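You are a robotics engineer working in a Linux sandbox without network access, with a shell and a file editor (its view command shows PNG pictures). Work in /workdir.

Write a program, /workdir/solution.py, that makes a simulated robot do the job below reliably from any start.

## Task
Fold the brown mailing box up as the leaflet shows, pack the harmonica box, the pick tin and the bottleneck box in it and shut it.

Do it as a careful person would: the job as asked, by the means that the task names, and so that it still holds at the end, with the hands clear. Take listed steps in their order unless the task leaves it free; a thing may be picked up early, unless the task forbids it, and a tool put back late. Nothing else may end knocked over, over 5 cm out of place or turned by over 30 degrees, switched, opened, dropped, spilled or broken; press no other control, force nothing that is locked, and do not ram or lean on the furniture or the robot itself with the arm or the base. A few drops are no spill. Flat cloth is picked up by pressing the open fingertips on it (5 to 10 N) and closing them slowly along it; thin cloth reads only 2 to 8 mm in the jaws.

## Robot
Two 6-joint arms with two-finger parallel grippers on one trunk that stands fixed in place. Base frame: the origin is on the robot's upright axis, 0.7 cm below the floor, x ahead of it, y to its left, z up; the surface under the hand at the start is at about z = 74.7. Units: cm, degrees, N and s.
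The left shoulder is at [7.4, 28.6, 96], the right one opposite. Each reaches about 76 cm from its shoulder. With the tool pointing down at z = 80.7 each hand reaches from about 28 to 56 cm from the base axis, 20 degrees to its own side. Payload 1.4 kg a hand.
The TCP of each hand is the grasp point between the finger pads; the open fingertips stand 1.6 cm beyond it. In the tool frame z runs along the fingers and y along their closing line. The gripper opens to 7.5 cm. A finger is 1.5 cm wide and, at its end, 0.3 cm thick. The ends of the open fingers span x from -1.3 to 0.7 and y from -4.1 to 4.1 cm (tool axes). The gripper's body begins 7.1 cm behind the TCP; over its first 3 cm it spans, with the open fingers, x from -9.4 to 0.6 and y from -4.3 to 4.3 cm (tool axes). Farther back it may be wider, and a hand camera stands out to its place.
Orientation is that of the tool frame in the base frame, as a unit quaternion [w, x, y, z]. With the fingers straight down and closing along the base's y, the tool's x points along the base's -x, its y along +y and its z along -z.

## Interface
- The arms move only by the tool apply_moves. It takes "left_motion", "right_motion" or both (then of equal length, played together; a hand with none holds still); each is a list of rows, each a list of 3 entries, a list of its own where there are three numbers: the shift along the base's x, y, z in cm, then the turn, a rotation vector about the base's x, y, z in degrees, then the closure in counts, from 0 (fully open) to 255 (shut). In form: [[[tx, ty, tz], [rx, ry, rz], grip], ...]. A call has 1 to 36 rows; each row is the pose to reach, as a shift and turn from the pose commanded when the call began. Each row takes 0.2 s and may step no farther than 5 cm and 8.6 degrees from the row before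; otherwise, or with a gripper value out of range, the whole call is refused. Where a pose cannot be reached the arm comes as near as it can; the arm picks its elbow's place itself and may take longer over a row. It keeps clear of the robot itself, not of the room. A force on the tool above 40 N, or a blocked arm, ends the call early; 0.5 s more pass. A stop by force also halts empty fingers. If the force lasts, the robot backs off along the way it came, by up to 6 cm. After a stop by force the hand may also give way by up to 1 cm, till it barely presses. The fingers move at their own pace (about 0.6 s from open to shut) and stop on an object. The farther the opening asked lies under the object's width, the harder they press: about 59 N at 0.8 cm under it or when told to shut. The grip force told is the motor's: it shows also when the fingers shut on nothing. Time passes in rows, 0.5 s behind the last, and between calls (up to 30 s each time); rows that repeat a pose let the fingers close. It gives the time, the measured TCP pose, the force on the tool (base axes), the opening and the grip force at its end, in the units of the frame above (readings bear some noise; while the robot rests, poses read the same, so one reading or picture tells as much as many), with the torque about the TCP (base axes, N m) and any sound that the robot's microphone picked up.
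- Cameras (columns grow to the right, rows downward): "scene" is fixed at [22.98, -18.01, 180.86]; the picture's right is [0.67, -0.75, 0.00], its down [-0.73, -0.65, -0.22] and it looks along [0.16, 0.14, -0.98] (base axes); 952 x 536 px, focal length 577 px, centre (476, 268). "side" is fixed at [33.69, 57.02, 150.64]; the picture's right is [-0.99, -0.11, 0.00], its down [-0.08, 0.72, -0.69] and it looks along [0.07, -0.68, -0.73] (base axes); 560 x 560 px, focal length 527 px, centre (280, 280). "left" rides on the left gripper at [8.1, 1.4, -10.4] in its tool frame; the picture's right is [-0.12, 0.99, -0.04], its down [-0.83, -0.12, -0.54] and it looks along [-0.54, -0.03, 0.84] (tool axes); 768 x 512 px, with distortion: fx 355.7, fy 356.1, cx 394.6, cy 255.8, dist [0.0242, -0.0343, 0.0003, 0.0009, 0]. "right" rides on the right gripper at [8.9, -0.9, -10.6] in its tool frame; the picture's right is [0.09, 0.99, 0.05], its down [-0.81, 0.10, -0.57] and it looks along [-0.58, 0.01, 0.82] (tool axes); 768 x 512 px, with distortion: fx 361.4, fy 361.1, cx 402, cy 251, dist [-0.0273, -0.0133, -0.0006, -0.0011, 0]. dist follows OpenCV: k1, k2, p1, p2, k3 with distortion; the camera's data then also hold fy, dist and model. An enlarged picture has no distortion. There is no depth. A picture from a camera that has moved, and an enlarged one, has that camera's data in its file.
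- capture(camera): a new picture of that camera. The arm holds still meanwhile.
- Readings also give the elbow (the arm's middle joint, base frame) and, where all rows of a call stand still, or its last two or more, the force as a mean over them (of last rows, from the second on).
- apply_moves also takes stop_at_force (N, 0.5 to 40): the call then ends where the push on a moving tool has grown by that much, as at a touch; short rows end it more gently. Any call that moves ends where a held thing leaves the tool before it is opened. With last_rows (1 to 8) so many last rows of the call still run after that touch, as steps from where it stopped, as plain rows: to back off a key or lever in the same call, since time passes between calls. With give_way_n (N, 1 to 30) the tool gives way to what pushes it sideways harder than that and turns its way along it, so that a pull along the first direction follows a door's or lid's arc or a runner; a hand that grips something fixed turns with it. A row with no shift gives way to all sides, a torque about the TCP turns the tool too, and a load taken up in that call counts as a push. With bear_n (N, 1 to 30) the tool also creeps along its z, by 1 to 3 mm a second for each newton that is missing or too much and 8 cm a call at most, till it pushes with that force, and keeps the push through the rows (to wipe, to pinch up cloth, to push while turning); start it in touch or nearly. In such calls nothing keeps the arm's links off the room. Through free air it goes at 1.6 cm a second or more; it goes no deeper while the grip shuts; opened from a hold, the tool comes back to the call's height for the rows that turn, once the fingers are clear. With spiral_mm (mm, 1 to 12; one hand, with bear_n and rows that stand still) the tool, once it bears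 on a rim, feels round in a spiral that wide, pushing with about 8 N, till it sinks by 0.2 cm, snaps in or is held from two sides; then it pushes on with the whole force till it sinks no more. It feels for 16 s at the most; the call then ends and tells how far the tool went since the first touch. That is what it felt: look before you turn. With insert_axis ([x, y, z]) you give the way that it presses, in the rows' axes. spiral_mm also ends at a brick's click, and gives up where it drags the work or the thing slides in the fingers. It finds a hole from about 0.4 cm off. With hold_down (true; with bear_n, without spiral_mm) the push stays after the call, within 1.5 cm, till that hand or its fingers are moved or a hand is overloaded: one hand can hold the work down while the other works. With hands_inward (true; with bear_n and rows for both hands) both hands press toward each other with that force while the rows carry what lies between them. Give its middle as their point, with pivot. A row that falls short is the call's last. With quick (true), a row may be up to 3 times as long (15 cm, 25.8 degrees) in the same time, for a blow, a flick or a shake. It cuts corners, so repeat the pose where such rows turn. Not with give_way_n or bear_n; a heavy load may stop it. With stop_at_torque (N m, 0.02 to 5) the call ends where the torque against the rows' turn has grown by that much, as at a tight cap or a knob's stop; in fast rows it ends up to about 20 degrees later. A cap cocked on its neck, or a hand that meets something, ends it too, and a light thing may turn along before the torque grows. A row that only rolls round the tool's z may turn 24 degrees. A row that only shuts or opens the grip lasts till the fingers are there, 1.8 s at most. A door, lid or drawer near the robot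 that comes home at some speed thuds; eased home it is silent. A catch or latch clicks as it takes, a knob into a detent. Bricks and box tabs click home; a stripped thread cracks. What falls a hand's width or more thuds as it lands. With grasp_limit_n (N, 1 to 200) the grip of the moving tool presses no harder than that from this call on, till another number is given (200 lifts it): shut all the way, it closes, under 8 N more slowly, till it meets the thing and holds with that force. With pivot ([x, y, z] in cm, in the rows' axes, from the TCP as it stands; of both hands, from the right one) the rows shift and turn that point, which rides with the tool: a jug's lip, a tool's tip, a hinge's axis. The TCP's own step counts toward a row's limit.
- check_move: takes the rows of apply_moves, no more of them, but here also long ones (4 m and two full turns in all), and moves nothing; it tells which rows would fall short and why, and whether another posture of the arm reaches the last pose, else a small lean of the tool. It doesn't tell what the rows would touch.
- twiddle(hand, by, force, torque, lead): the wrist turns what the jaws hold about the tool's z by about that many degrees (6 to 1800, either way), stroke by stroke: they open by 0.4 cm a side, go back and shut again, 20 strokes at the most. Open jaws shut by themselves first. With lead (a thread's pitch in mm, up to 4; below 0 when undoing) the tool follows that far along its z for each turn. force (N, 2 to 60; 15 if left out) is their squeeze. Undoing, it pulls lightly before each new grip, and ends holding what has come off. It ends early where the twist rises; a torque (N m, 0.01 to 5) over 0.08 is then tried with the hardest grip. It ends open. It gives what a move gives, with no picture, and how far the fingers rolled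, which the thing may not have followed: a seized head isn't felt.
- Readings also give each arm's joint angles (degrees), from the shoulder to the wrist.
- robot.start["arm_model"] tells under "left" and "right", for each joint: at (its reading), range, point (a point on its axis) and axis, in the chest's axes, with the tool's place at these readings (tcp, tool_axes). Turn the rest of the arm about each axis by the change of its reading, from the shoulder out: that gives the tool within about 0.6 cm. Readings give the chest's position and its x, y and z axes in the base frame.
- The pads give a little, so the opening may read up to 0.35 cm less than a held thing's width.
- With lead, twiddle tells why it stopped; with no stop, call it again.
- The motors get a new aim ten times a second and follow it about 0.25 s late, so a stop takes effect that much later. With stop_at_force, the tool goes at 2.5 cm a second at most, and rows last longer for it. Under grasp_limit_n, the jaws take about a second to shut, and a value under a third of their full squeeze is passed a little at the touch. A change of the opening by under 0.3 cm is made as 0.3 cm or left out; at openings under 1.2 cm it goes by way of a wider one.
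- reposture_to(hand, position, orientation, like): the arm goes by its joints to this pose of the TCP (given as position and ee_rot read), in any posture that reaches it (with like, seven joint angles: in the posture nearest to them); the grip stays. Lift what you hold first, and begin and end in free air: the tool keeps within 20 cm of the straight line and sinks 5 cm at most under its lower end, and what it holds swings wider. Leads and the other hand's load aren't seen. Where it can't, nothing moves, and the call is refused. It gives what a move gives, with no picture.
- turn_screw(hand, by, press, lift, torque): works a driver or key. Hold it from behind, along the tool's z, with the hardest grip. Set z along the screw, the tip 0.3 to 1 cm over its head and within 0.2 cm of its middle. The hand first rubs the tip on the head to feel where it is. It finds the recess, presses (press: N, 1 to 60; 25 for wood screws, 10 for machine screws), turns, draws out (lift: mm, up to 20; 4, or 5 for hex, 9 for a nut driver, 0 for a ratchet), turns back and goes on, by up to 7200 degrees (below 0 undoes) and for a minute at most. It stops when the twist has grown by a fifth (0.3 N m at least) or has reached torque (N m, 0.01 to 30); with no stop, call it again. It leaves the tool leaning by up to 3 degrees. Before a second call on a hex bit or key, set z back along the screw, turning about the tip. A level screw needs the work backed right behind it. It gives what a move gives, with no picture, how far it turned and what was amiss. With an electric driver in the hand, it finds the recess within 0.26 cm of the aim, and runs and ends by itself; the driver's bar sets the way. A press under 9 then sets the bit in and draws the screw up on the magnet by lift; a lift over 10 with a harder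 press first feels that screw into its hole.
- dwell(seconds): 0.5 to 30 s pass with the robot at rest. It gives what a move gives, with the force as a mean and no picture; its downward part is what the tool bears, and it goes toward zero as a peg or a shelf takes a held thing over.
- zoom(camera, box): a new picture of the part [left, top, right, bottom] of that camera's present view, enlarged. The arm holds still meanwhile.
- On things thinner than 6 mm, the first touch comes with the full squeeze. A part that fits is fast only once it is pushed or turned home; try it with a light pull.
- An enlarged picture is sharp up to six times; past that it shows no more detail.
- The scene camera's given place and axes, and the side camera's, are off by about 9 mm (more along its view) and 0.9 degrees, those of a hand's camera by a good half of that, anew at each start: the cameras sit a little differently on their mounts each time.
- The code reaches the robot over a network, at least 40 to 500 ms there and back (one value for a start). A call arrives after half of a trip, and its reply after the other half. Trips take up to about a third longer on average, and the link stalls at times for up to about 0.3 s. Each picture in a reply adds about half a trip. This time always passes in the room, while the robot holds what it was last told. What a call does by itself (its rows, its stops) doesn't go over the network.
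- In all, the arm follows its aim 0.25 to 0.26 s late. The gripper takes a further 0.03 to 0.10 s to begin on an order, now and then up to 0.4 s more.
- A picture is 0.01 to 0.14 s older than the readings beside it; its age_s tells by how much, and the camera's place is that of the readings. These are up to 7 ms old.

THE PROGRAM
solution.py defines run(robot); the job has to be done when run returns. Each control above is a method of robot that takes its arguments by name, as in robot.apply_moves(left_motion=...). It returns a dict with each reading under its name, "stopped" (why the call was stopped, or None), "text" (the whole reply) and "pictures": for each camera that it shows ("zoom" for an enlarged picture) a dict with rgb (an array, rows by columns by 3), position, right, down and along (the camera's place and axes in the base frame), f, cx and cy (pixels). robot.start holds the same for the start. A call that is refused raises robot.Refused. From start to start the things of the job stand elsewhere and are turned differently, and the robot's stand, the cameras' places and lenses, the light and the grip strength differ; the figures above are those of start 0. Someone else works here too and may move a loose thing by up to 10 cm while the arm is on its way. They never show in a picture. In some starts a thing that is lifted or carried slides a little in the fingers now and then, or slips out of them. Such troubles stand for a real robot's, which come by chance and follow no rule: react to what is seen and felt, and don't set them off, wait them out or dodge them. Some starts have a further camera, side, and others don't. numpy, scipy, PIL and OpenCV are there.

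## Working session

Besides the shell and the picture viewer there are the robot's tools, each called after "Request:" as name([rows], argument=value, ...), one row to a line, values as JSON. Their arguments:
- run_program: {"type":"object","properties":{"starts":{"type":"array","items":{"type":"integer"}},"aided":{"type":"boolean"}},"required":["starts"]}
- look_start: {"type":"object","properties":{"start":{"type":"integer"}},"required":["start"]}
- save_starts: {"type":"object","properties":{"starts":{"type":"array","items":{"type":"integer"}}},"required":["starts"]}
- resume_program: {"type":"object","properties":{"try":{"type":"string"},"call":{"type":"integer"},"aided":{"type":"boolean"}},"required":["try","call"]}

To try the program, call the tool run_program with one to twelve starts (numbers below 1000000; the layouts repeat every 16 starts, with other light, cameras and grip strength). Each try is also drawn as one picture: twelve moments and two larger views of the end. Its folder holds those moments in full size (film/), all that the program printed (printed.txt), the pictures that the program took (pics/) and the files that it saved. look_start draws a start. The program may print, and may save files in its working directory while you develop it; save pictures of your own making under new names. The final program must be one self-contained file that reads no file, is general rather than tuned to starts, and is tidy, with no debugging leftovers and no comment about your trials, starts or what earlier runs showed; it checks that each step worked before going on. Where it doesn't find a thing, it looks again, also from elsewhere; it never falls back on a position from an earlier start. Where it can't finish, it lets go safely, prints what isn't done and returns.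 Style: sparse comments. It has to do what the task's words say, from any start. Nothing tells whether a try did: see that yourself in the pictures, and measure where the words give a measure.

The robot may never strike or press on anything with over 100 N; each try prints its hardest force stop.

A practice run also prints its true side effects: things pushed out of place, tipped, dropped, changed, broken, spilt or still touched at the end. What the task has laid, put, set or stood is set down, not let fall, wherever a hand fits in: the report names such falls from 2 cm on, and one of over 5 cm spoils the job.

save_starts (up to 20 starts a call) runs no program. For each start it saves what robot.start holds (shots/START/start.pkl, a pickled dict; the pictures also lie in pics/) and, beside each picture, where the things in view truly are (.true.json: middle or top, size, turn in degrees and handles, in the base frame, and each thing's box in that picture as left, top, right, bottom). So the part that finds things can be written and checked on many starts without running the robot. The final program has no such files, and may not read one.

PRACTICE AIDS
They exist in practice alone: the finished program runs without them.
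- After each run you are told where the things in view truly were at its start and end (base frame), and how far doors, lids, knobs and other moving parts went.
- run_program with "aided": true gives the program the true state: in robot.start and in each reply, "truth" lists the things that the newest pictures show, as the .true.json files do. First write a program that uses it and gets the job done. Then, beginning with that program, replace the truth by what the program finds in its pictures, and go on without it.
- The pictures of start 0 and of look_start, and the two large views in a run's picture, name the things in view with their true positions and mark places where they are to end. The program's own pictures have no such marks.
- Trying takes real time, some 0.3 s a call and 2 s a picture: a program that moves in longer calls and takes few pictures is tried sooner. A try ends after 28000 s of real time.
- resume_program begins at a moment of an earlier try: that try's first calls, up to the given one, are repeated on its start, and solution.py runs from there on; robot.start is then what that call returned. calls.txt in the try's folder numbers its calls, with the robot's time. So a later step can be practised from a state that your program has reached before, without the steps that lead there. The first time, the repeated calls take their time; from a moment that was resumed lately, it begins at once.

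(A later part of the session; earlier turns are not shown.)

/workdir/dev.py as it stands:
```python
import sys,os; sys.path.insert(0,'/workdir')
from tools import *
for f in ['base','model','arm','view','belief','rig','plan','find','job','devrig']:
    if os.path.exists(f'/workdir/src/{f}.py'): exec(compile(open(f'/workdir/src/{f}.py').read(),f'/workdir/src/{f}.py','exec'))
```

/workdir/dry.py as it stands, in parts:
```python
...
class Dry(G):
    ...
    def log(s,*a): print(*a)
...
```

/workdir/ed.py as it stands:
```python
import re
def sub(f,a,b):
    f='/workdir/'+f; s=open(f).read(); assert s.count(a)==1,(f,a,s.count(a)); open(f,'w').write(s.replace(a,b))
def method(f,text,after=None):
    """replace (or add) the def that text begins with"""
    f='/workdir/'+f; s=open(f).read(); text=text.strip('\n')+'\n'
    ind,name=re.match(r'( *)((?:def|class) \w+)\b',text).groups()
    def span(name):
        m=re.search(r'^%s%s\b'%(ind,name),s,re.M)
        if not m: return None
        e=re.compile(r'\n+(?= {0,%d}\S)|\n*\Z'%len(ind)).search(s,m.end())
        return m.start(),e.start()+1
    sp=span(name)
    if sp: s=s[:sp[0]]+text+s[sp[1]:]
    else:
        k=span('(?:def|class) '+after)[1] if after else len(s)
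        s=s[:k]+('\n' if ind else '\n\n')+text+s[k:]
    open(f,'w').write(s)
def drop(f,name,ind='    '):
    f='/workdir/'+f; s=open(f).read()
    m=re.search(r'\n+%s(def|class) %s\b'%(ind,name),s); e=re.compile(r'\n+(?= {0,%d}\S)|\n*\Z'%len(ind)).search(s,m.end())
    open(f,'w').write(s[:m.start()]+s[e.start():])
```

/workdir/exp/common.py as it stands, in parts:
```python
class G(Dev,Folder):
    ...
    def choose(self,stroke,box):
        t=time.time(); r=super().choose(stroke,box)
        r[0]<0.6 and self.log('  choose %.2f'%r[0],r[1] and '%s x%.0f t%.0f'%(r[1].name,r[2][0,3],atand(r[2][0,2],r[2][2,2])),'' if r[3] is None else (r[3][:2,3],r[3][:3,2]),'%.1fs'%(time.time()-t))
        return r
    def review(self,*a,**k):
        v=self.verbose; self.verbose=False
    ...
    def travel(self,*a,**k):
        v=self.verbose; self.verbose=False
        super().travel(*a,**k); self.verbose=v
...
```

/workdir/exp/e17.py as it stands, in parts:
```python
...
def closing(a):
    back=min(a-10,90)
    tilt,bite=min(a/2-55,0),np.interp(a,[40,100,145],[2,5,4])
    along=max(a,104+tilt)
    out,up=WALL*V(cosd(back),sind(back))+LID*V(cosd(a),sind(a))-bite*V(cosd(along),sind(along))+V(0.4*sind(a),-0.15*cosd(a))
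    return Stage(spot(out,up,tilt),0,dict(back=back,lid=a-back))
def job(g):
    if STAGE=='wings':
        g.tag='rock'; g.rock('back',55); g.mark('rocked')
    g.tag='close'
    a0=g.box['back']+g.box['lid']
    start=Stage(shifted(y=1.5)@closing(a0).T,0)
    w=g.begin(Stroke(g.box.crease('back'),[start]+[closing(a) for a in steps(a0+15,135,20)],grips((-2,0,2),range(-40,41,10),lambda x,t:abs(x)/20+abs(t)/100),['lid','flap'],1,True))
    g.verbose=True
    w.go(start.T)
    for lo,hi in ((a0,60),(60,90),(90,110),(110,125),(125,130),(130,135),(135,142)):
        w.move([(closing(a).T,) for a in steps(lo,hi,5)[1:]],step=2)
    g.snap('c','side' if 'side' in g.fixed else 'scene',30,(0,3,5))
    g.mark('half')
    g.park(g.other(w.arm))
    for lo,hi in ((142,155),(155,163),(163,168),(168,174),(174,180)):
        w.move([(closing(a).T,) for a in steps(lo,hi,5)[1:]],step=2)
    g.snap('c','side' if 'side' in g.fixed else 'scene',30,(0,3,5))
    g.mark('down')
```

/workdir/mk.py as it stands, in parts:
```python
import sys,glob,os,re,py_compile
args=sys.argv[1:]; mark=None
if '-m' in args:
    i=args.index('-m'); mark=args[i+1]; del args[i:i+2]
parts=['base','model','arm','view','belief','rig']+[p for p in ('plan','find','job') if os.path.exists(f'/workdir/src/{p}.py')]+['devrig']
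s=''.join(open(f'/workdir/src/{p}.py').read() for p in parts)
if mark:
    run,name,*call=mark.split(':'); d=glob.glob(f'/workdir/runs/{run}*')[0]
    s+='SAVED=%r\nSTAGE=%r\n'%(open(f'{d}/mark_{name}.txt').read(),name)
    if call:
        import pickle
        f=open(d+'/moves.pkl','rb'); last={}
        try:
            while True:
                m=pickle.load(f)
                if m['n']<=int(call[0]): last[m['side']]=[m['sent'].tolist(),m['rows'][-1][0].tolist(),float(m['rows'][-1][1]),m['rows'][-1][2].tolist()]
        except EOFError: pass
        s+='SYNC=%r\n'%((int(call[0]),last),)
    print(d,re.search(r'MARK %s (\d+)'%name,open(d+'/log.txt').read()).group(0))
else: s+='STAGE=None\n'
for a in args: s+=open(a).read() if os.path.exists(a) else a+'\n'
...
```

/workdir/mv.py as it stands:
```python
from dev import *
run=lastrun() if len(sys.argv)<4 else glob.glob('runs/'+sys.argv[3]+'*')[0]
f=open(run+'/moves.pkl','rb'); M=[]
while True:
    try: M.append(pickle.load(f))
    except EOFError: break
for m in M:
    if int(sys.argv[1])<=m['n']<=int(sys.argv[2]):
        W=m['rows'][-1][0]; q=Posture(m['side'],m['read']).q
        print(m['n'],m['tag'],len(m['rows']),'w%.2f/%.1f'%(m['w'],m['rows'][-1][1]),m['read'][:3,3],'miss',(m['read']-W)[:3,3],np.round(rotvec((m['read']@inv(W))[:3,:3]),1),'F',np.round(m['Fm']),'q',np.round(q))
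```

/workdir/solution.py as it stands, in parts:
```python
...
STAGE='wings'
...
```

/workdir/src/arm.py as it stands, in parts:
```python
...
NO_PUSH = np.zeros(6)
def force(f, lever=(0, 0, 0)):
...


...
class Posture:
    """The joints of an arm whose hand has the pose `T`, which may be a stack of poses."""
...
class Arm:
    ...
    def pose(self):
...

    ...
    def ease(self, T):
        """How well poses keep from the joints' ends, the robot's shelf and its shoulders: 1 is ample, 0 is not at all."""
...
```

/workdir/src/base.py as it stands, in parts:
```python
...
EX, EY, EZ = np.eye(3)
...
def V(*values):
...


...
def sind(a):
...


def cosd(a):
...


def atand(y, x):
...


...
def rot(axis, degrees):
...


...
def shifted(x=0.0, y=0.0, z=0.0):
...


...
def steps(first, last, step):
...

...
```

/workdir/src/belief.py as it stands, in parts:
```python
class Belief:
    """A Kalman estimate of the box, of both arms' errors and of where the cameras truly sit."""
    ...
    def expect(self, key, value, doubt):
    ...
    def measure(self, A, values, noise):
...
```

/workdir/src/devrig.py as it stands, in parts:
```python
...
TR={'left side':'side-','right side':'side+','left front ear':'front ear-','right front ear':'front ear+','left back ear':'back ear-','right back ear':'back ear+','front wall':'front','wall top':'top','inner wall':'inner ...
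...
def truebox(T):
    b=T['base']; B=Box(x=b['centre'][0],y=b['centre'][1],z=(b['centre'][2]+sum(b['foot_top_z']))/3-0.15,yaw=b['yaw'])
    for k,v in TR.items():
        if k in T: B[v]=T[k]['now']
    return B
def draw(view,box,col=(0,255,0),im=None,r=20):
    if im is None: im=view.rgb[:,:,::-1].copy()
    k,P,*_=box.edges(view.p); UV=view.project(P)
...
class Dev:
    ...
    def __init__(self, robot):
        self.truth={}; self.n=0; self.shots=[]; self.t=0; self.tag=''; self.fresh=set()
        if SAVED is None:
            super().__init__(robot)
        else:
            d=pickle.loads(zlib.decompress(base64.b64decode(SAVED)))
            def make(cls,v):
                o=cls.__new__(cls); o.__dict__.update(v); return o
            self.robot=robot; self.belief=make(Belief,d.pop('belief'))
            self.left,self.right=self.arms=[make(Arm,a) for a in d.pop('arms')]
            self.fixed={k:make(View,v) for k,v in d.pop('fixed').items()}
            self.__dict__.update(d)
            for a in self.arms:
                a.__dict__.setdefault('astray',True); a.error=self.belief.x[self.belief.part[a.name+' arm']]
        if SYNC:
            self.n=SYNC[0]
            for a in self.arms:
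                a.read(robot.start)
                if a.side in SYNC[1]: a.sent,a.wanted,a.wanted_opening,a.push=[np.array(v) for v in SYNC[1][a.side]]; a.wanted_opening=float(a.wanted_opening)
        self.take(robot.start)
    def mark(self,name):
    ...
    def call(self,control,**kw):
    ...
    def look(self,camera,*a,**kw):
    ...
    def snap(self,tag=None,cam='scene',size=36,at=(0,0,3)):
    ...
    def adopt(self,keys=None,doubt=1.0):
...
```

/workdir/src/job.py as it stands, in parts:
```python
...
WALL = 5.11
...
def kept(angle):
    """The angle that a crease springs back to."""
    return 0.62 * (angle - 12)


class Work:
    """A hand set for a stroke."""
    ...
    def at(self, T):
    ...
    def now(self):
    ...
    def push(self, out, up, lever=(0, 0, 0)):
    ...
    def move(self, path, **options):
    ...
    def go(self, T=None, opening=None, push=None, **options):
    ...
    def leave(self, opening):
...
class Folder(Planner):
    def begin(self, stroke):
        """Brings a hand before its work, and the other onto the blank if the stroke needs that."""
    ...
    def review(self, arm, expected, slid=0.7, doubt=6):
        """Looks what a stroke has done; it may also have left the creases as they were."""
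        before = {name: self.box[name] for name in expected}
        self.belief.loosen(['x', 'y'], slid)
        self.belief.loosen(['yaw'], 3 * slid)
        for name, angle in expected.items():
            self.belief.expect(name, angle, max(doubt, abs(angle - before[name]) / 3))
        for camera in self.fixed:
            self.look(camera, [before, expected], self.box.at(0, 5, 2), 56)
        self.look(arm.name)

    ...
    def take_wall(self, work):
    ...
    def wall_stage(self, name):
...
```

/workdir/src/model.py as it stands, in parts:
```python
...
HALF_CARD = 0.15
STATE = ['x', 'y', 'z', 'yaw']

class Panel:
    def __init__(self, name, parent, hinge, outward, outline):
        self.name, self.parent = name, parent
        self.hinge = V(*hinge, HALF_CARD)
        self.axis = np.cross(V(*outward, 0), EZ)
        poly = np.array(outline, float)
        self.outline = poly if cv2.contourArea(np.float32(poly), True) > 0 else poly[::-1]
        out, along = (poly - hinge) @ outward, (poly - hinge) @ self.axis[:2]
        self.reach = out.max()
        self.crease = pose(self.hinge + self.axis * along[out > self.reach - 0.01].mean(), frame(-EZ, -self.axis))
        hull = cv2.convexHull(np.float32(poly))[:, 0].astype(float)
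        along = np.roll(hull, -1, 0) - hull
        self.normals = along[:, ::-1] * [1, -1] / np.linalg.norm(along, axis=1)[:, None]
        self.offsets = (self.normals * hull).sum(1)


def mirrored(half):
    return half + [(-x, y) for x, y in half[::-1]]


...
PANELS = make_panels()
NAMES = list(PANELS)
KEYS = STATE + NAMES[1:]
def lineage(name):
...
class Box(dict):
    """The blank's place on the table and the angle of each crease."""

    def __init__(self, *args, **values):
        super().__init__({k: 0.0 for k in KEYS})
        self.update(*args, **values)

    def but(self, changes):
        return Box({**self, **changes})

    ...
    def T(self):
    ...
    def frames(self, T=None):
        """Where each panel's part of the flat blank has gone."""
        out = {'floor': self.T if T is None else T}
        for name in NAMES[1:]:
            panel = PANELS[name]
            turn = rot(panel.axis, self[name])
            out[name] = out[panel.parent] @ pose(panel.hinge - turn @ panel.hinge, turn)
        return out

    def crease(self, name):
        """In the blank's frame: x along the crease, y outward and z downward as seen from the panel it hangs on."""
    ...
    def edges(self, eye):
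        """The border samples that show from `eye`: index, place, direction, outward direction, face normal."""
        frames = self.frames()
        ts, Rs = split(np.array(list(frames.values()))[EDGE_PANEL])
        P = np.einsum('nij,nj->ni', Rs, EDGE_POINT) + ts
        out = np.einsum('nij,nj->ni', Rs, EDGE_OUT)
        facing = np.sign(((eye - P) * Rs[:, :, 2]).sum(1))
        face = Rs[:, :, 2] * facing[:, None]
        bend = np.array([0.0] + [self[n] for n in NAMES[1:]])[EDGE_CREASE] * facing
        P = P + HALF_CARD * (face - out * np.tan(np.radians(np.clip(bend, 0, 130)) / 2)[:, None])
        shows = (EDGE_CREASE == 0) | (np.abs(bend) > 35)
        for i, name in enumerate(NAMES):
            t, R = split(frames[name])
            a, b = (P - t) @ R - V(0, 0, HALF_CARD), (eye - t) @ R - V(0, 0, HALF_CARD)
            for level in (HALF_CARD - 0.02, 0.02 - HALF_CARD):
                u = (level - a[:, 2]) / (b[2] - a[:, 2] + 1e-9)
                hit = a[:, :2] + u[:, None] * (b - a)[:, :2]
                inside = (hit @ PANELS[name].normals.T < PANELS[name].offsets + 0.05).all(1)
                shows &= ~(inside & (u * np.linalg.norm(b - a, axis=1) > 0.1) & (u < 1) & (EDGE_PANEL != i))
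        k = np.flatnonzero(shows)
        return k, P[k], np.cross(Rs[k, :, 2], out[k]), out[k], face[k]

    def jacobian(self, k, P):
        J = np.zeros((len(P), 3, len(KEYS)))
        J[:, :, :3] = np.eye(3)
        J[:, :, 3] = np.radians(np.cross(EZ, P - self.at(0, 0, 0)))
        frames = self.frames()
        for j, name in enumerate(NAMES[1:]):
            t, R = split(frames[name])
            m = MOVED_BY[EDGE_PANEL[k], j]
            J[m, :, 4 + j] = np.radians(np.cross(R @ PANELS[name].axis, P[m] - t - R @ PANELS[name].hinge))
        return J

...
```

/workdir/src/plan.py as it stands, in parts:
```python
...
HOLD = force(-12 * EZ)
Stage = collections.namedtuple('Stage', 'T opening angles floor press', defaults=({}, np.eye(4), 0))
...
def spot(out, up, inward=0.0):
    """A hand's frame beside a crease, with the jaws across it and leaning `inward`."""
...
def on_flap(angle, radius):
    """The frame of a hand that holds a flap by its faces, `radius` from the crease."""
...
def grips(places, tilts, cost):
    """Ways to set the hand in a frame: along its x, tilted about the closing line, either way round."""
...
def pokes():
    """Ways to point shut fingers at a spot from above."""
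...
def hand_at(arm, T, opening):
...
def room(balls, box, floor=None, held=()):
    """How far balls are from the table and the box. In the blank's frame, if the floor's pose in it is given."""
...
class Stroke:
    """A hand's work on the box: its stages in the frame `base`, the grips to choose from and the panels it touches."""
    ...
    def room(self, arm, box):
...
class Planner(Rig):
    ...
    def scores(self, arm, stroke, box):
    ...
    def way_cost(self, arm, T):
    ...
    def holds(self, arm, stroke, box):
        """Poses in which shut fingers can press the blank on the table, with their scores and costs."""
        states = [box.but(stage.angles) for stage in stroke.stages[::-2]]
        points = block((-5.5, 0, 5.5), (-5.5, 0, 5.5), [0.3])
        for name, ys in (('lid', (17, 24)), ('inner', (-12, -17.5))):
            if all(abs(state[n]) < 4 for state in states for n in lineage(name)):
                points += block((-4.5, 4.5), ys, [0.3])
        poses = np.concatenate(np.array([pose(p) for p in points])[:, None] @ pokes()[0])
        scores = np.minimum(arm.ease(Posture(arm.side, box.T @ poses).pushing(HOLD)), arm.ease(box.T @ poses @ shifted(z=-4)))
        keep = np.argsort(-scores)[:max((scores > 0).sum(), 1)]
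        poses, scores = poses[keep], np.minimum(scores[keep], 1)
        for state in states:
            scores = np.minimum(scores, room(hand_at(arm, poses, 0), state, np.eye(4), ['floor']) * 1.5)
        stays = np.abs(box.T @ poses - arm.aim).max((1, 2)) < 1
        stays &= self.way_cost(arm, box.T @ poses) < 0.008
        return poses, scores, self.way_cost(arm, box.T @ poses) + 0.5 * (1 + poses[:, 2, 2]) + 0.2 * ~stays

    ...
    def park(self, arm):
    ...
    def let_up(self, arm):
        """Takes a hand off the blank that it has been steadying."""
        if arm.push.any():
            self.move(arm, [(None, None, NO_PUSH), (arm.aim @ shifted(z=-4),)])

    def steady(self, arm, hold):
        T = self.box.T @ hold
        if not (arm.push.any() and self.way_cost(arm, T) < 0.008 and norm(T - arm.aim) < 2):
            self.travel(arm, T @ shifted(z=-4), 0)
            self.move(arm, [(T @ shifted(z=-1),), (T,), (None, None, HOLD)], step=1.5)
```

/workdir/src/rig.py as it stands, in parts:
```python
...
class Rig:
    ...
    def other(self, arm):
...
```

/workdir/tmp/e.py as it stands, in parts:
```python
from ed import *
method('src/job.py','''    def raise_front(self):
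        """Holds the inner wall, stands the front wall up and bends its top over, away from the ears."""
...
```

```bash
cd /workdir && cat >> exp/common.py <<'E'
def why(g,st,box=None):
    box=box or g.box
    for arm in g.arms:
        P=box.T@st.poses; E=arm.ease(P)
        R=np.array([room(hand_at(arm,st.poses[:,i],s.opening),box.but(s.angles),s.floor,st.held) for i,s in enumerate(st.stages[:1]+st.stages)]).T+0.5
        i=np.argmax(np.minimum(E,R).min(1))
        g.log('  why',arm.name,'x%.0f t%.0f'%(st.grips[i][0,3],atand(st.grips[i][0,2],st.grips[i][2,2])),'ease',E[i].round(1),'room',R[i].round(1),'q',Posture(arm.side,P[i,np.argmin(E[i])]).q.round())
E
cat > tmp/p.py <<'E'
from ed import *
sub('exp/common.py',"        return r\n    def review","        if r[0]<=0 and getattr(self,'explain',0): why(self,stroke,box)\n        return r\n    def review")
sub('dry.py',"    rows=0\n","    rows=0; explain=1\n")
E
./py tmp/p.py; python3 mk.py -m 054:wings exp/common.py exp/e17.py && ./py dry.py 7
```

```text
/workdir/runs/054_start7 MARK wings 379
== 7
  choose 0.50 right x5 t9  0.0s
  choose 0.00 None  0.0s
  why left x-5 t-36 ease [ 1.2  0.7  0.2 -0.5 -1.5] room [ 0.6 -1.1 -1.1 -1.1 -1.1] q [ -40.   81.   14.   98.  -14. -129.]
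  why right x-5 t9 ease [0.1 0.2 2.7 4.1 2.4] room [ 4.1  3.   2.7  0.9 -0.1] q [ 38.  64.  42.  68.  -7. -48.]
  choose 0.50 right x5 t9  0.0s
MARK rocked t=16
  choose 0.00 None  0.1s
  why left x-2 t40 ease [-6.2 -6.  -3.  -0.2 -0.7 -1.3 -1.7 -2.2] room [ 1.   0.8 -0.2 -0.1 -0.5 -0.5 -0.2 -0.1] q [-79.  89.  14. 106. -49. 108.]
  why right x0 t20 ease [1.6 1.7 2.8 4.1 4.8 3.6 2.3 1.3] room [6.3 5.5 4.7 4.2 3.2 2.6 3.2 4.4] q [51. 46. 59. 64. 16. 53.]
TROUBLE close no hand reaches
```

```bash
cd /workdir && cat > tmp/p.py <<'E'
from ed import *
sub('src/plan.py',"""        poses = np.concatenate(np.array([pose(p) for p in points])[:, None] @ pokes()[0])
""","""        poses, held = np.concatenate(np.array([pose(p) for p in points])[:, None] @ pokes()[0]), ['floor']
        if 'lid' in stroke.held:
            ways = grips((-3, 0, 3), range(-30, 31, 10), lambda x, t: 0)[0]
            poses, held = np.concatenate([PANELS['front'].crease @ spot(-0.2, 5.35, a) @ ways for a in (-30, -40)]), lineage('inner')
""")
sub('src/plan.py',"np.eye(4), ['floor']) * 1.5)","np.eye(4), held) * 1.5)")
sub('exp/e17.py',"""    g.park(g.other(w.arm))
    for lo,hi in ((142,155),(155,163),(163,168),(168,174),(174,180)):
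        w.move([(closing(a).T,) for a in steps(lo,hi,5)[1:]],step=2)
""","""    for lo,hi in ((142,155),(155,163),(163,168)):
        w.move([(closing(a).T,) for a in steps(lo,hi,5)[1:]],step=2)
""")
sub('exp/e17.py',"steps(a0+15,135,20)","steps(a0+15,165,20)")
sub('exp/e17.py',"min(a/2-55,0)","min(a/2-55,-15)")
E
./py tmp/p.py; python3 mk.py -m 054:wings exp/common.py exp/e17.py && ./py dry.py 7
```

```text
/workdir/runs/054_start7 MARK wings 379
== 7
  choose 0.50 right x5 t9  0.0s
  choose 0.00 None  0.0s
  why left x-5 t-36 ease [ 1.2  0.7  0.2 -0.5 -1.5] room [ 0.6 -1.1 -1.1 -1.1 -1.1] q [ -40.   81.   14.   98.  -14. -129.]
  why right x-5 t9 ease [0.1 0.2 2.7 4.1 2.4] room [ 4.1  3.   2.7  0.9 -0.1] q [ 38.  64.  42.  68.  -7. -48.]
  choose 0.50 right x5 t9  0.0s
MARK rocked t=16
MARK half t=39
MARK down t=42
```

Request:
resume_program(try="054_start7", call=379, aided=true)

```text
start 7: the program ran to its end; ended at 889 s after 35 calls; force stops 0; side effects: wj box front is still touched; wj box lid is still touched; picture: runs/055_start7/film.png
truly, at the start (base frame, cm): brown mailing box middle [36.7, 19.4, 73.7], turned 170.0 degrees; harmonica box middle [66.9, 11.5, 75.8], turned 157.0 degrees; brown mailing box inside top [36.7, 19.2, 73.9], turned 170.0 degrees; pick tin middle [66.4, 4.9, 75.6], turned 166.0 degrees; bottleneck box middle [61.2, -2.2, 76.0], turned 83.0 degrees; teal band t-shirt middle [32.4, -41.2, 76.7], its own corners (two of the hem, then the upper outer ends) [[24.5, -41.4, 73.7], [31.7, -40.8, 73.7], [37.0, -51.3, 73.7], [27.2, -33.4, 73.7]], the middle of its top edge [40.7, -43.8, 74.1], 20% lying open; brown mailing box right side middle [25.6, 21.2, 73.7], turned to 0.0 degrees (shut 90.0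, open 0.0); brown mailing box front wall middle [38.7, 30.9, 73.7], turned to -0.0 degrees (shut 90.0, open 0.0); brown mailing box right front ear middle [27.6, 32.8, 73.7], turned to -0.0 degrees (shut 90.0, open 0.0); brown mailing box wall top middle [39.1, 33.8, 73.7], turned to -0.0 degrees (shut 90.0, open 0.0); brown mailing box inner wall middle [39.6, 36.6, 73.7], turned to 0.0 degrees (shut 90.0, open 0.0); brown mailing box back wall middle [34.7, 7.8, 73.7], turned to -0.0 degrees (shut 90.0, open 0.0); brown mailing box right back ear middle [23.7, 9.7, 73.7], turned to 0.0 degrees (shut 90.0, open 0.0); brown mailing box left side middle [47.8, 17.5, 73.7], turned to 0.0 degrees (shut 90.0, open 0.0); brown mailing box left front ear middle [49.7, 29.1, 73.7], turned to -0.0 degrees (shut 90.0, open 0.0); brown mailing box left back ear middle [45.8, 6.0, 73.7], turned to 0.0 degrees (shut 90.0, open 0.0)
truly, at the end (base frame, cm): brown mailing box middle [39.4, 9.8, 73.7], turned 176.0 degrees; harmonica box middle [66.9, 11.5, 75.8], turned 157.0 degrees; brown mailing box inside top [39.4, 9.6, 73.9], turned 176.0 degrees; pick tin middle [66.4, 4.9, 75.6], turned 166.0 degrees; bottleneck box middle [61.2, -2.2, 76.0], turned 83.0 degrees; brown mailing box front wall middle [40.1, 18.9, 76.3], turned to 89.5 degrees (shut 90.0, open 0.0); brown mailing box inner wall middle [40.0, 18.2, 76.4], turned to 96.8 degrees (shut 90.0, open 0.0); brown mailing box wall top middle [40.1, 18.6, 78.9], turned to 82.3 degrees (shut 90.0, open 0.0); brown mailing box lid flap middle [39.7, 13.2, 81.2], turned to 93.2 degrees (shut 90.0, open 0.0); brown mailing box lid middle [39.0, 4.6, 80.0], turned to 121.8 degrees (shut 90.0, open 0.0); brown mailing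 box right front ear middle [34.3, 19.0, 76.3], turned to 89.9 degrees (shut 90.0, open 0.0); brown mailing box right lid wing middle [31.3, 6.2, 78.3], turned to 101.8 degrees (shut 90.0, open 0.0); brown mailing box left lid wing middle [46.8, 5.0, 78.3], turned to 101.8 degrees (shut 90.0, open 0.0); brown mailing box right side middle [30.7, 10.4, 76.3], turned to 88.7 degrees (shut 90.0, open 0.0); brown mailing box left side middle [48.1, 9.1, 76.3], turned to 88.7 degrees (shut 90.0, open 0.0); brown mailing box right back ear middle [30.6, 4.4, 76.3], turned to 172.0 degrees (shut 90.0, open 0.0)
truly, parts that move: brown mailing box right side turns from 90 (shut) to 0 (open) degrees: 0 at the start, 0 to 89.1 on the way, 88.7 at the end; brown mailing box front wall turns from 90 (shut) to 0 (open) degrees: -0 at the start, -0 to 89.5 on the way, 89.5 at the end; brown mailing box right front ear turns from 90 (shut) to 0 (open) degrees: -0 at the start, -0 to 89.9 on the way, 89.9 at the end; brown mailing box wall top turns from 90 (shut) to 0 (open) degrees: -0 at the start, -0 to 82.5 on the way, 82.3 at the end; brown mailing box inner wall turns from 90 (shut) to 0 (open) degrees: 0 at the start, 0 to 96.8 on the way, 96.8 at the end; brown mailing box back wall turns from 90 (shut) to 0 (open) degrees: -0 at the start, -0.3 to 21.2 on the way, 18.7 at the end; brown mailing box right back ear turns from 90 (shut) to 0 (open) degrees: 0 at the start, 0 to 172 on the way, 172 at the end; brown mailing box left side turns from 90 (shut) to 0 (open) degrees: 0 at the start, 0 to 88.8 on the way, 88.7 at the end
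```

```bash
cd /workdir && ./lg; python3 tools.py -t '^c$' -c 2 -H 450
```

```text
runs/055_start7
  choose 0.50 right x5 t9  0.0s
  choose 0.00 None  0.0s
  choose 0.50 right x5 t9  0.0s
[393] rock R sup: box 39.1 7.4 176 (-0.2 +0.0 +0.0 -0) S-=89 S+=89 FE-=90? FE+=90 BE-=78 BE+=78 F=90 T=82 I=97 B=4 L=1 W-=94? W+=93 FL=93? 
MARK rocked 394
  choose 0.07 right x0 t0 (array([-3.  , -8.95]), array([ 0.  ,  0.5 , -0.87])) 0.0s
   [398] right 0.50
[400] close :   | R[-0.2 32.3 -0.0] F[-1 4 4] w0.0
[401] close : TILT3 B=19 L=35 | R[0.3 21.4 15.6] F[3 3 -2] w0.0
[402] close : TILT2 L=74 | R[0.2 10.9 18.1] F[4 5 -0] w0.0
[403] close : TILT2 BE+=90 L=87 | R[0.2 6.4 17.6] F[5 7 0] w0.0
[404] close :  BE+=138 L=85 W-=98 W+=98 | R[0.4 3.7 16.3] F[3 5 1] w0.0
[405] close :  BE+=143 L=87 W-=104 W+=103 | R[0.4 2.5 15.7] F[5 7 2] w0.0
[406] close :  BE+=151 L=92 W-=106 W+=106 | R[0.3 1.2 14.8] F[4 5 -0] w0.0
[407] close :  BE+=158 L=99 | R[0.2 -0.2 13.7] F[5 5 -1] w0.0
[408] c snap:  S-=89 S+=89 FE-=90? FE+=90 BE-=78? BE+=158 F=90 T=82 I=97 B=19? L=99 W-=106 W+=106 FL=93 | R[0.2 -0.2 13.7] F[5 5 -1] w0.0
MARK half 409
[410] c :  BE+=165 L=110 | R[0.2 -2.1 11.3] F[5 6 1] w0.0
[411] c :  BE+=170 L=117 W-=104 W+=103 | R[0.1 -2.9 9.7] F[5 5 1] w0.0
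[412] c :  BE+=172 L=122 W-=102 W+=102 | R[0.0 -3.4 8.8] F[4 6 1] w0.0
[413] c snap:  S-=89 S+=89 FE-=90? FE+=90 BE-=78? BE+=172 F=90 T=82 I=97 B=19? L=122 W-=102 W+=102 FL=93 | R[0.0 -3.4 8.8] F[4 6 1] w0.0
MARK down 414
/workdir/runs/055_start7 2
```

View /workdir/tmp/v.png

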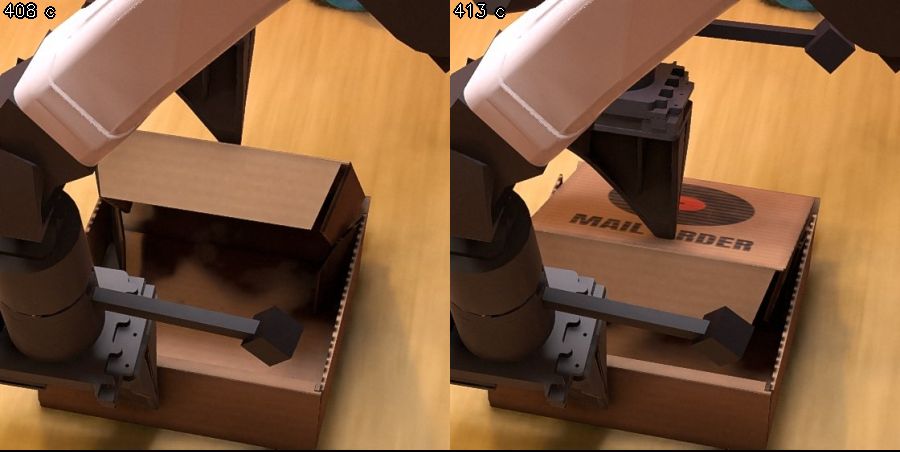

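```bash
cd /workdir && ./py mv.py 380 402; python3 tools.py -t 'rock' -c 4 -H 260; sed -n 380,394p runs/055_start7/calls.txt | cut -c1-100
```

```text
380 rock 16 w3.21/3.1 [28.97  4.08 81.17] miss [-0.08  0.12  0.26] [ 0.3 -0.  -0.1] F [ 3.  5. -0.] q [ 59.  53.  64.  69.   2. -24.]
382 rock 1 w3.21/3.1 [28.98  3.87 80.8 ] miss [-0.13  0.01  0.15] [-0.   0.2 -0.1] F [-2. -1. -1.] q [ 59.  53.  65.  69.   2. -25.]
383 rock 1 w3.21/3.1 [28.98  3.86 80.81] miss [-0.17 -0.1   0.04] [-0.   0.2 -0.1] F [-1. -2. -0.] q [ 59.  53.  65.  69.   2. -25.]
384 rock 4 w3.21/3.1 [28.81  3.34 75.69] miss [-0.18  0.18  0.24] [0.3 0.2 0.1] F [-0.  1.  0.] q [ 59.  56.  72.  59.   2. -25.]
385 rock 5 w0.22/0.0 [28.77  3.26 75.58] miss [-0.12  0.06 -0.06] [ 0.2  0.7 -0.1] F [2. 2. 1.] q [ 60.  55.  73.  57.   4. -24.]
386 rock 12 w0.22/0.0 [29.07  1.09 79.89] miss [0.14 1.21 1.15] [ 2.1 -0.5  0.8] F [-2.  3.  5.] q [ 42.  18. 141. -20. -31. -31.]
388 rock 12 w0.22/0.0 [29.25  3.98 76.23] miss [0.35 0.74 0.69] [ 2.6  0.1 -0.1] F [-2. -6.  4.] q [ 59.  54.  74.  56.   3. -24.]
389 rock 1 w4.97/5.0 [29.01  3.41 75.92] miss [0.12 0.21 0.33] [ 0.6 -0.  -0.1] F [-1. -2.  1.] q [ 60.  55.  73.  57.   4. -24.]
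390 rock 3 w4.97/5.0 [28.65  3.83 80.64] miss [-0.07 -0.19 -0.4 ] [-0.3  0.4 -0. ] F [ 0. -0. -2.] q [ 60.  52.  67.  67.   4. -23.]
395 close 20 w0.00/0.0 [ 36.74 -25.54  73.92] miss [ 0.   -0.17  0.08] [-0.3 -0.1  0.3] F [-0.  0.  3.] q [-17.  51. 107.  37. -52. -20.]
396 close 15 w0.00/0.0 [42.87 18.29 83.19] miss [-0.02  0.12  0.2 ] [ 0.   0.1 -0.2] F [-4.  0.  1.] q [-3. 38. 90. 51. 31.  1.]
397 close 6 w0.00/0.0 [41.77 18.22 75.93] miss [-0.89  2.   -3.37] [ 6.4  1.1 -1.2] F [ 2.  0. -0.] q [-6. 45. 95. 41. 25. -1.]
399 close 1 w0.00/0.0 [ 36.8  -25.4   73.96] miss [ 0.03 -0.19  0.23] [-0.3  0.   0.3] F [ 3. -4. -0.] q [-17.  51. 107.  37. -52. -19.]
400 close 1 w0.00/0.0 [ 36.94 -25.17  73.88] miss [ 0.11 -0.59  0.63] [ 0.1  0.7 -0.8] F [ 0. -4.  4.] q [-17.  51. 107.  36. -52. -17.]
401 close 13 w0.00/0.0 [ 37.37 -13.7   89.67] miss [-0.3  -0.54 -0.48] [-0.8  0.6 -0.1] F [-3. -3. -2.] q [ 13.  19. 102.  50. -24.  21.]
402 close 6 w0.00/0.0 [38.02 -2.96 92.24] miss [-0.2  -0.44  0.1 ] [-0.3  0.1 -0.1] F [-4. -5. -0.] q [ 31.  30.  78.  62. -13.  38.]
/workdir/runs/055_start7 4
380 831.0 s apply_moves
381 831.4 s capture
382 832.8 s apply_moves
383 833.9 s apply_moves
384 835.8 s apply_moves
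385 837.8 s apply_moves
386 841.2 s apply_moves
387 843.1 s dwell
388 846.5 s apply_moves
389 848.3 s apply_moves
390 849.8 s apply_moves
391 850.2 s zoom
392 851.0 s zoom
393 851.7 s capture
394 853.4 s dwell
```

View /workdir/runs/055_start7/film.png

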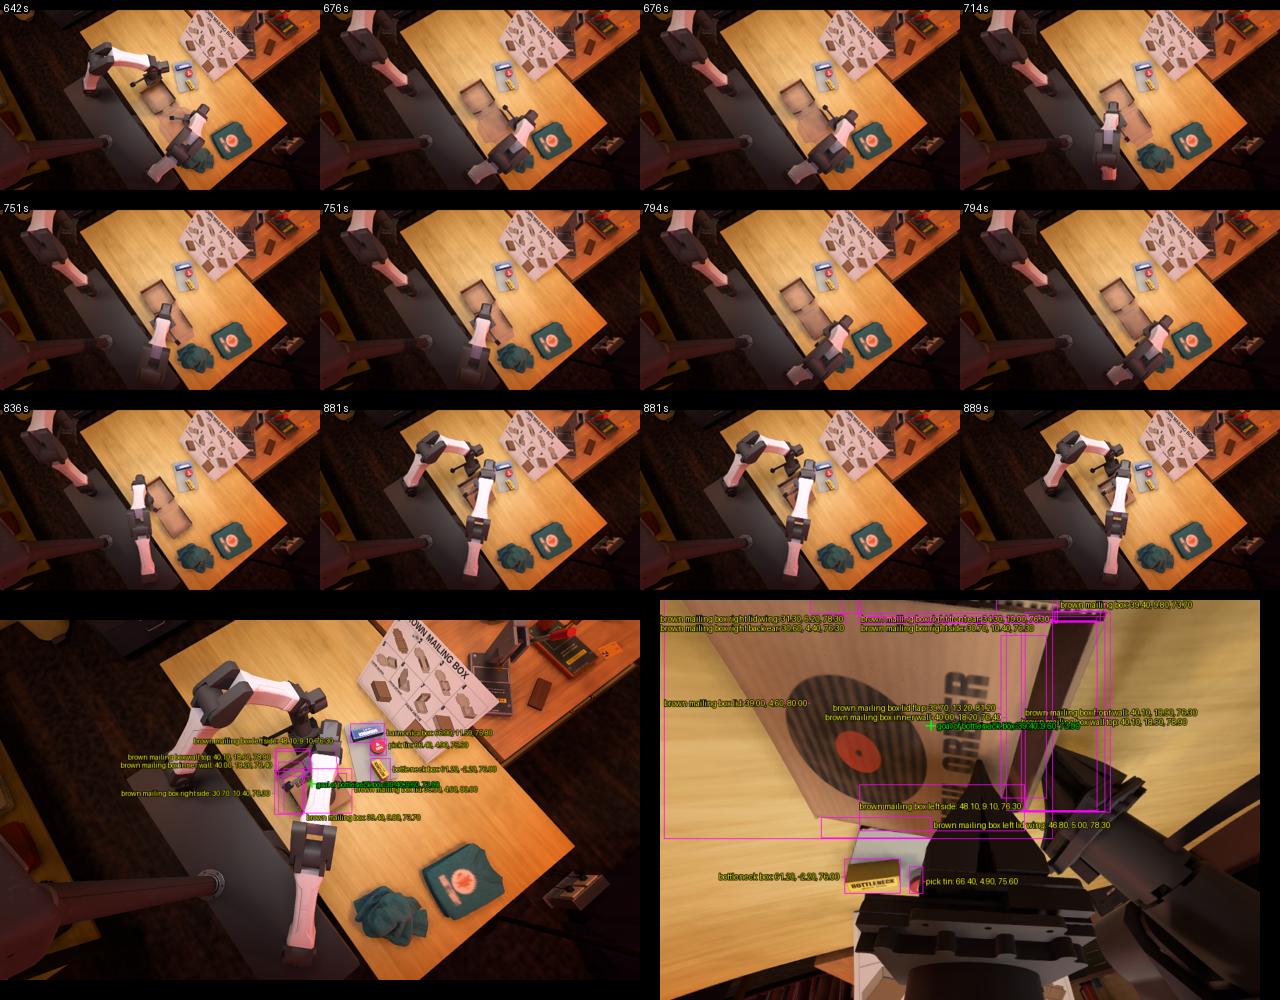

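```bash
cd /workdir && cat > tmp/p.py <<'E'
from ed import *
sub('src/model.py',"STATE = ['x', 'y', 'z', 'yaw']","STATE = ['x', 'y', 'z', 'yaw', 'tip']")
sub('src/model.py','''"""The blank's place on the table and the angle of each crease."""''','''"""The blank's place on the table, how far it is tipped over its back crease, and the angle of each crease."""''')
sub('src/model.py',"""        out = {'floor': self.T if T is None else T}
        for name in NAMES[1:]:
            panel = PANELS[name]
            turn = rot(panel.axis, self[name])
            out[name] = out[panel.parent] @ pose(panel.hinge - turn @ panel.hinge, turn)
""","""        out = {'floor': (self.T if T is None else T) @ PANELS['back' if self['tip'] > -1 else 'front'].bent(-abs(self['tip']))}
        for name in NAMES[1:]:
            out[name] = out[PANELS[name].parent] @ PANELS[name].bent(self[name])
""")
sub('src/model.py',"""        self.offsets = (self.normals * hull).sum(1)
""","""        self.offsets = (self.normals * hull).sum(1)

    def bent(self, angle):
        turn = rot(self.axis, angle)
        return pose(self.hinge - turn @ self.hinge, turn)
""")
sub('src/model.py',"""        frames = self.frames()
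        for j, name in enumerate(NAMES[1:]):
""","""        J[:, :, 4] = np.radians(np.cross(-self.T[:3, 0], P - self.at(*PANELS['back'].hinge)))
        frames = self.frames()
        for j, name in enumerate(NAMES[1:]):
""")
sub('src/model.py',"J[m, :, 4 + j]","J[m, :, len(STATE) + j]")
sub('src/devrig.py',"""            self.left,self.right=self.arms=[make""","""            b=self.belief
            if b.part['box'].stop<len(KEYS):
                b.part=Belief().part; b.x=np.insert(b.x,4,0); b.C=np.insert(np.insert(b.C,4,0,0),4,0,1); b.C[4,4]=1e-4
            self.left,self.right=self.arms=[make""")
sub('src/devrig.py',"""    for k,v in TR.items():
        if k in T: B[v]=T[k]['now']
""","""    for k,v in TR.items():
        if k in T: B[v]=T[k]['now']
    if b['tilt']>6 and B['back']>6:
        t=B['tip']=b['tilt']; B['x'],B['y'],_=B.at(0,-9.15*(1-cosd(t)),0); B['z']-=9.15*sind(t)
""")
sub('src/plan.py',"""            ways = grips((-3, 0, 3), range(-30, 31, 10), lambda x, t: 0)[0]
            poses, held = np.concatenate([PANELS['front'].crease @ spot(-0.2, 5.35, a) @ ways for a in (-30, -40)]), lineage('inner')
""","""            poses = PANELS['front'].crease @ spot(-0.33, 3.4) @ grips((-4, 0, 4), range(-50, 51, 10), lambda x, t: 0)[0]
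            held = lineage('inner') + ['front ear+', 'front ear-']
""")
method('src/plan.py','''
    def steady(self, arm, hold):
        T = self.box.T @ hold
        if hold[2, 3] > 1:
            self.travel(arm, T @ shifted(z=-4), 3)
            self.move(arm, [(T,), (None, 0, HOLD / 4)], step=1.5, rest=3, grasp_limit_n=30)
        elif not (arm.push.any() and self.way_cost(arm, T) < 0.008 and norm(T - arm.aim) < 2):
            self.travel(arm, T @ shifted(z=-4), 0)
            self.move(arm, [(T @ shifted(z=-1),), (T,), (None, None, HOLD)], step=1.5)
''')
sub('src/plan.py',"[(None, None, NO_PUSH), (arm.aim @ shifted(z=-4),)]","[(None, 3 * (arm.opening > 0.3), NO_PUSH), (arm.aim @ shifted(z=-4),)]")
method('src/job.py','''
    def fold_ear(self, name):
        """One finger leads the ear round while the other stays outside the wall, and the jaws press the two together."""
        def leading(a):
            inner = 3.8 * sind(a) - 0.5 * cosd(a)
            outer = min(inner, -1.6)
            return Stage(spot(3.8 * cosd(a), (inner + outer) / 2, -90), inner - outer, {name: max(a, start)})
        start, base = self.box[name], self.box.crease(name)
        up = np.sign(base[2, 0])
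        first = start - 14 - 24 * sind(start)
        shut = Stage(spot(-3.2, 0.2, -90), 0.7, {name: 170})
        work = self.begin(Stroke(base, [leading(a) for a in np.linspace(first, 135, 5)] + [shut],
                                 grips([0.9 * up], up * np.arange(-135, -44, 15), lambda x, t: abs(abs(t) - 90) / 150),
                                 lineage(name), 4, True))
        work.go(leading(first).T, step=1.5)
        work.move([leading(a)[:2] for a in steps(first, 135, 12)])
        work.go(shut.T, 0, step=0.5, rest=4, grasp_limit_n=25)
        work.go(*leading(130)[:2])
        work.go(*leading(105)[:2])
        work.leave(None)
        self.review(work.arm, {name: kept(172)}, 0.3)
''')
method('src/job.py','''
    def rock(self, name, tips):
        """Holds a side wall and tips the box over a crease to each of these angles; the table bends that crease."""
        def stage(side, tip, held=on_flap(88, 1.8)):
            angles = {'tip': tip, name: max(abs(tip), box[name])}
            return Stage(inv(box.crease(side)) @ box.but(angles).crease(side) @ held, 0.3, angles)
        box = self.box
        legs = list(zip([box['tip']] + tips, tips))
        strokes = [Stroke(box.crease(side), [self.wall_stage(side)] + [stage(side, tip) for leg in legs for tip in steps(*leg, 25)],
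                          grips(s * PANELS[name].hinge[1] * V(0.3, 0.55, 0.75), range(-54, 55, 9), lambda x, t: -abs(x) / 30), [side], 5.5)
                   for s, side in ((1, 'side+'), (-1, 'side-'))]
        work = self.begin(max(strokes, key=lambda s: self.choose(s, box)[0]))
        self.take_wall(work)
        held = on_flap(88, -work.now[2, 3])
        for leg in legs:
            work.move([(stage(work.stroke.held[0], tip, held).T, None, force(-2 * EZ)) for tip in steps(*leg, 5)], rest=2)
        work.leave(4)
        self.belief.expect('tip', tips[-1], 0.01)
        bent = max(kept(max(np.abs(tips))), box[name])
        self.review(work.arm, {name: bent, 'tip': bent} if tips[-1] else {name: bent}, 1.5)
''')
sub('src/job.py',"    return 0.62 * (angle - 12)","    return 0.585 * (angle - 13)")
sub('src/job.py',"""        for camera in self.fixed:
            self.look(camera, [before""","""        if self.box['tip'] > 5:
            self.belief.tie('tip', 'back')
        for camera in self.fixed:
            self.look(camera, [before""")
method('src/belief.py','''
    def tie(self, key, other):
        rows = np.eye(len(self.x))
        self.measure(rows[[KEYS.index(key)]] - rows[KEYS.index(other)], 0, 0.05)
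''',after='measure')
E
./py tmp/p.py; cat > exp/e17.py <<'E'
LID=17.29
def closing(a):
    back=min(a-10,90)
    tilt,bite=min(a/2-55,-5),np.interp(a,[40,100,180],[2,5.5,3.5])
    along=max(a,104+tilt)
    out,up=WALL*V(cosd(back),sind(back))+LID*V(cosd(a),sind(a))-bite*V(cosd(along),sind(along))+V(0.4*sind(a),-0.15*cosd(a))
    return Stage(spot(out,up,tilt),0,dict(back=back,lid=a-back))
def job(g):
    if STAGE=='wings':
        for n in ('back ear+','back ear-'): g.tag=n; g.fold_ear(n)
        g.mark('ears')
        g.tag='rock'; g.rock('back',[85,0]); g.mark('rocked')
    g.tag='close'
    a0=g.box['back']+g.box['lid']
    start=Stage(shifted(y=1.5)@closing(a0).T,0)
    w=g.begin(Stroke(g.box.crease('back'),[start]+[closing(a) for a in steps(a0+15,120,20)],grips((-2,0,2),range(-40,41,10),lambda x,t:abs(x)/20+abs(t)/100),['lid','flap'],1,True))
    g.verbose=True
    w.go(start.T)
    def on(*A):
        for lo,hi in zip(A,A[1:]): w.move([(closing(a).T,) for a in steps(lo,hi,5)[1:]],step=2)
    on(a0,70,100,122)
    o=g.other(w.arm); g.let_up(o)
    st=Stroke(g.box.crease('front'),[Stage(spot(y,6.3,-40),0,dict(back=90,lid=74)) for y in (2,-1)],grips((-2,0,2),range(-40,41,10),lambda x,t:abs(x)/20+abs(t)/100),['lid','flap']+lineage('inner'),1)
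    p=Work(g,st,o,st.grips[np.argmax(g.scores(o,st,g.box)-st.costs-g.way_cost(o,g.box.T@st.poses[:,0])*5)])
    g.adopt(['back','lid']); g.travel(o,p.at(spot(2,6.3,-40)),0)
    on(122,132,142,155,166)
    g.snap('c','side',30,(0,3,5)); g.mark('half')
    w.go(None,None,w.push(0,-2))
    p.go(spot(-0.8,6.3,-40),step=0.7); p.go(spot(-1.8,6.3,-40),step=0.5)
    on(166,171)
    p.go(spot(3,8,-40)); g.mark('tucked')
    on(171,176,180)
    for f in (8,16): w.go(None,None,w.push(0,-f),rest=2)
    w.go(None,None,NO_PUSH); w.go(shifted(z=-1)@closing(180).T); w.go(shifted(z=-5)@closing(180).T)
    g.call('dwell',seconds=5)
    g.snap('c','side',30,(0,3,5))
    g.mark('down')
E
python3 mk.py -m 054:wings exp/common.py exp/e17.py && ./py dry.py 7
```

```text
/workdir/runs/054_start7 MARK wings 379
== 7
MARK ears t=32
  choose 0.00 None  0.0s
  why left x5 t54 ease [ 2.   1.7  1.6  1.6  1.5  1.4 -2.  -2.   1.4  1.5  1.6  1.6] room [ 2.5 -1.5 -1.5 -1.5 -1.5 -1.5 -1.5 -1.5 -1.5 -1.5 -1.5 -1.5] q [-65.  88.  14. 106. -16.  27.]
  why right x3 t9 ease [0.6 1.4 1.5 1.7 1.8 1.7 0.2 0.2 1.7 1.8 1.7 1.5] room [ 6.1  1.7  1.8  1.8  1.8  0.1 -2.1 -2.1  0.1  1.8  1.8  1.8] q [ 27.  37. 159. -82. -54. -21.]
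  choose 0.00 None  0.0s
  why left x-3 t-54 ease [ 2.1  1.1  1.1  0.7 -0.  -1.  -3.9 -3.9 -1.  -0.   0.7  1.1] room [-0.9 -2.6 -2.6 -2.6 -2.6 -2.6 -2.6 -2.6 -2.6 -2.6 -2.6 -2.6] q [ -45.   81.   14.  107.  -22. -137.]
  why right x-3 t-18 ease [-2.9 -2.3 -2.2 -1.4 -0.8 -0.4 -0.7 -0.7 -0.4 -0.8 -1.4 -2.2] room [ 7.5  2.9  3.2  3.2  3.2  0.4 -1.9 -1.9  0.4  3.2  3.2  3.2] q [ 42.  79.  14. 100.  12. 138.]
  choose 0.00 None  0.0s
  why left x5 t54 ease [ 2.   1.7  1.6  1.6  1.5  1.4 -2.  -2.   1.4  1.5  1.6  1.6] room [ 2.5 -1.5 -1.5 -1.5 -1.5 -1.5 -1.5 -1.5 -1.5 -1.5 -1.5 -1.5] q [-65.  88.  14. 106. -16.  27.]
  why right x3 t9 ease [0.6 1.4 1.5 1.7 1.8 1.7 0.2 0.2 1.7 1.8 1.7 1.5] room [ 6.1  1.7  1.8  1.8  1.8  0.1 -2.1 -2.1  0.1  1.8  1.8  1.8] q [ 27.  37. 159. -82. -54. -21.]
TROUBLE rock no hand reaches
```

```bash
cd /workdir && sed -i 's/\[85,0\]/[55,0]/' exp/e17.py && python3 mk.py -m 054:wings exp/common.py exp/e17.py && ./py dry.py 7 | grep -v why
```

```text
/workdir/runs/054_start7 MARK wings 379
== 7
MARK ears t=32
  choose 0.50 right x5 t9  0.0s
  choose 0.00 None  0.0s
  choose 0.50 right x5 t9  0.0s
MARK rocked t=56
  choose 0.56 right x0 t10 (array([ 4.  , -8.82]), array([ 0.,  0., -1.])) 0.0s
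MARK half t=84
MARK tucked t=90
MARK down t=99
```

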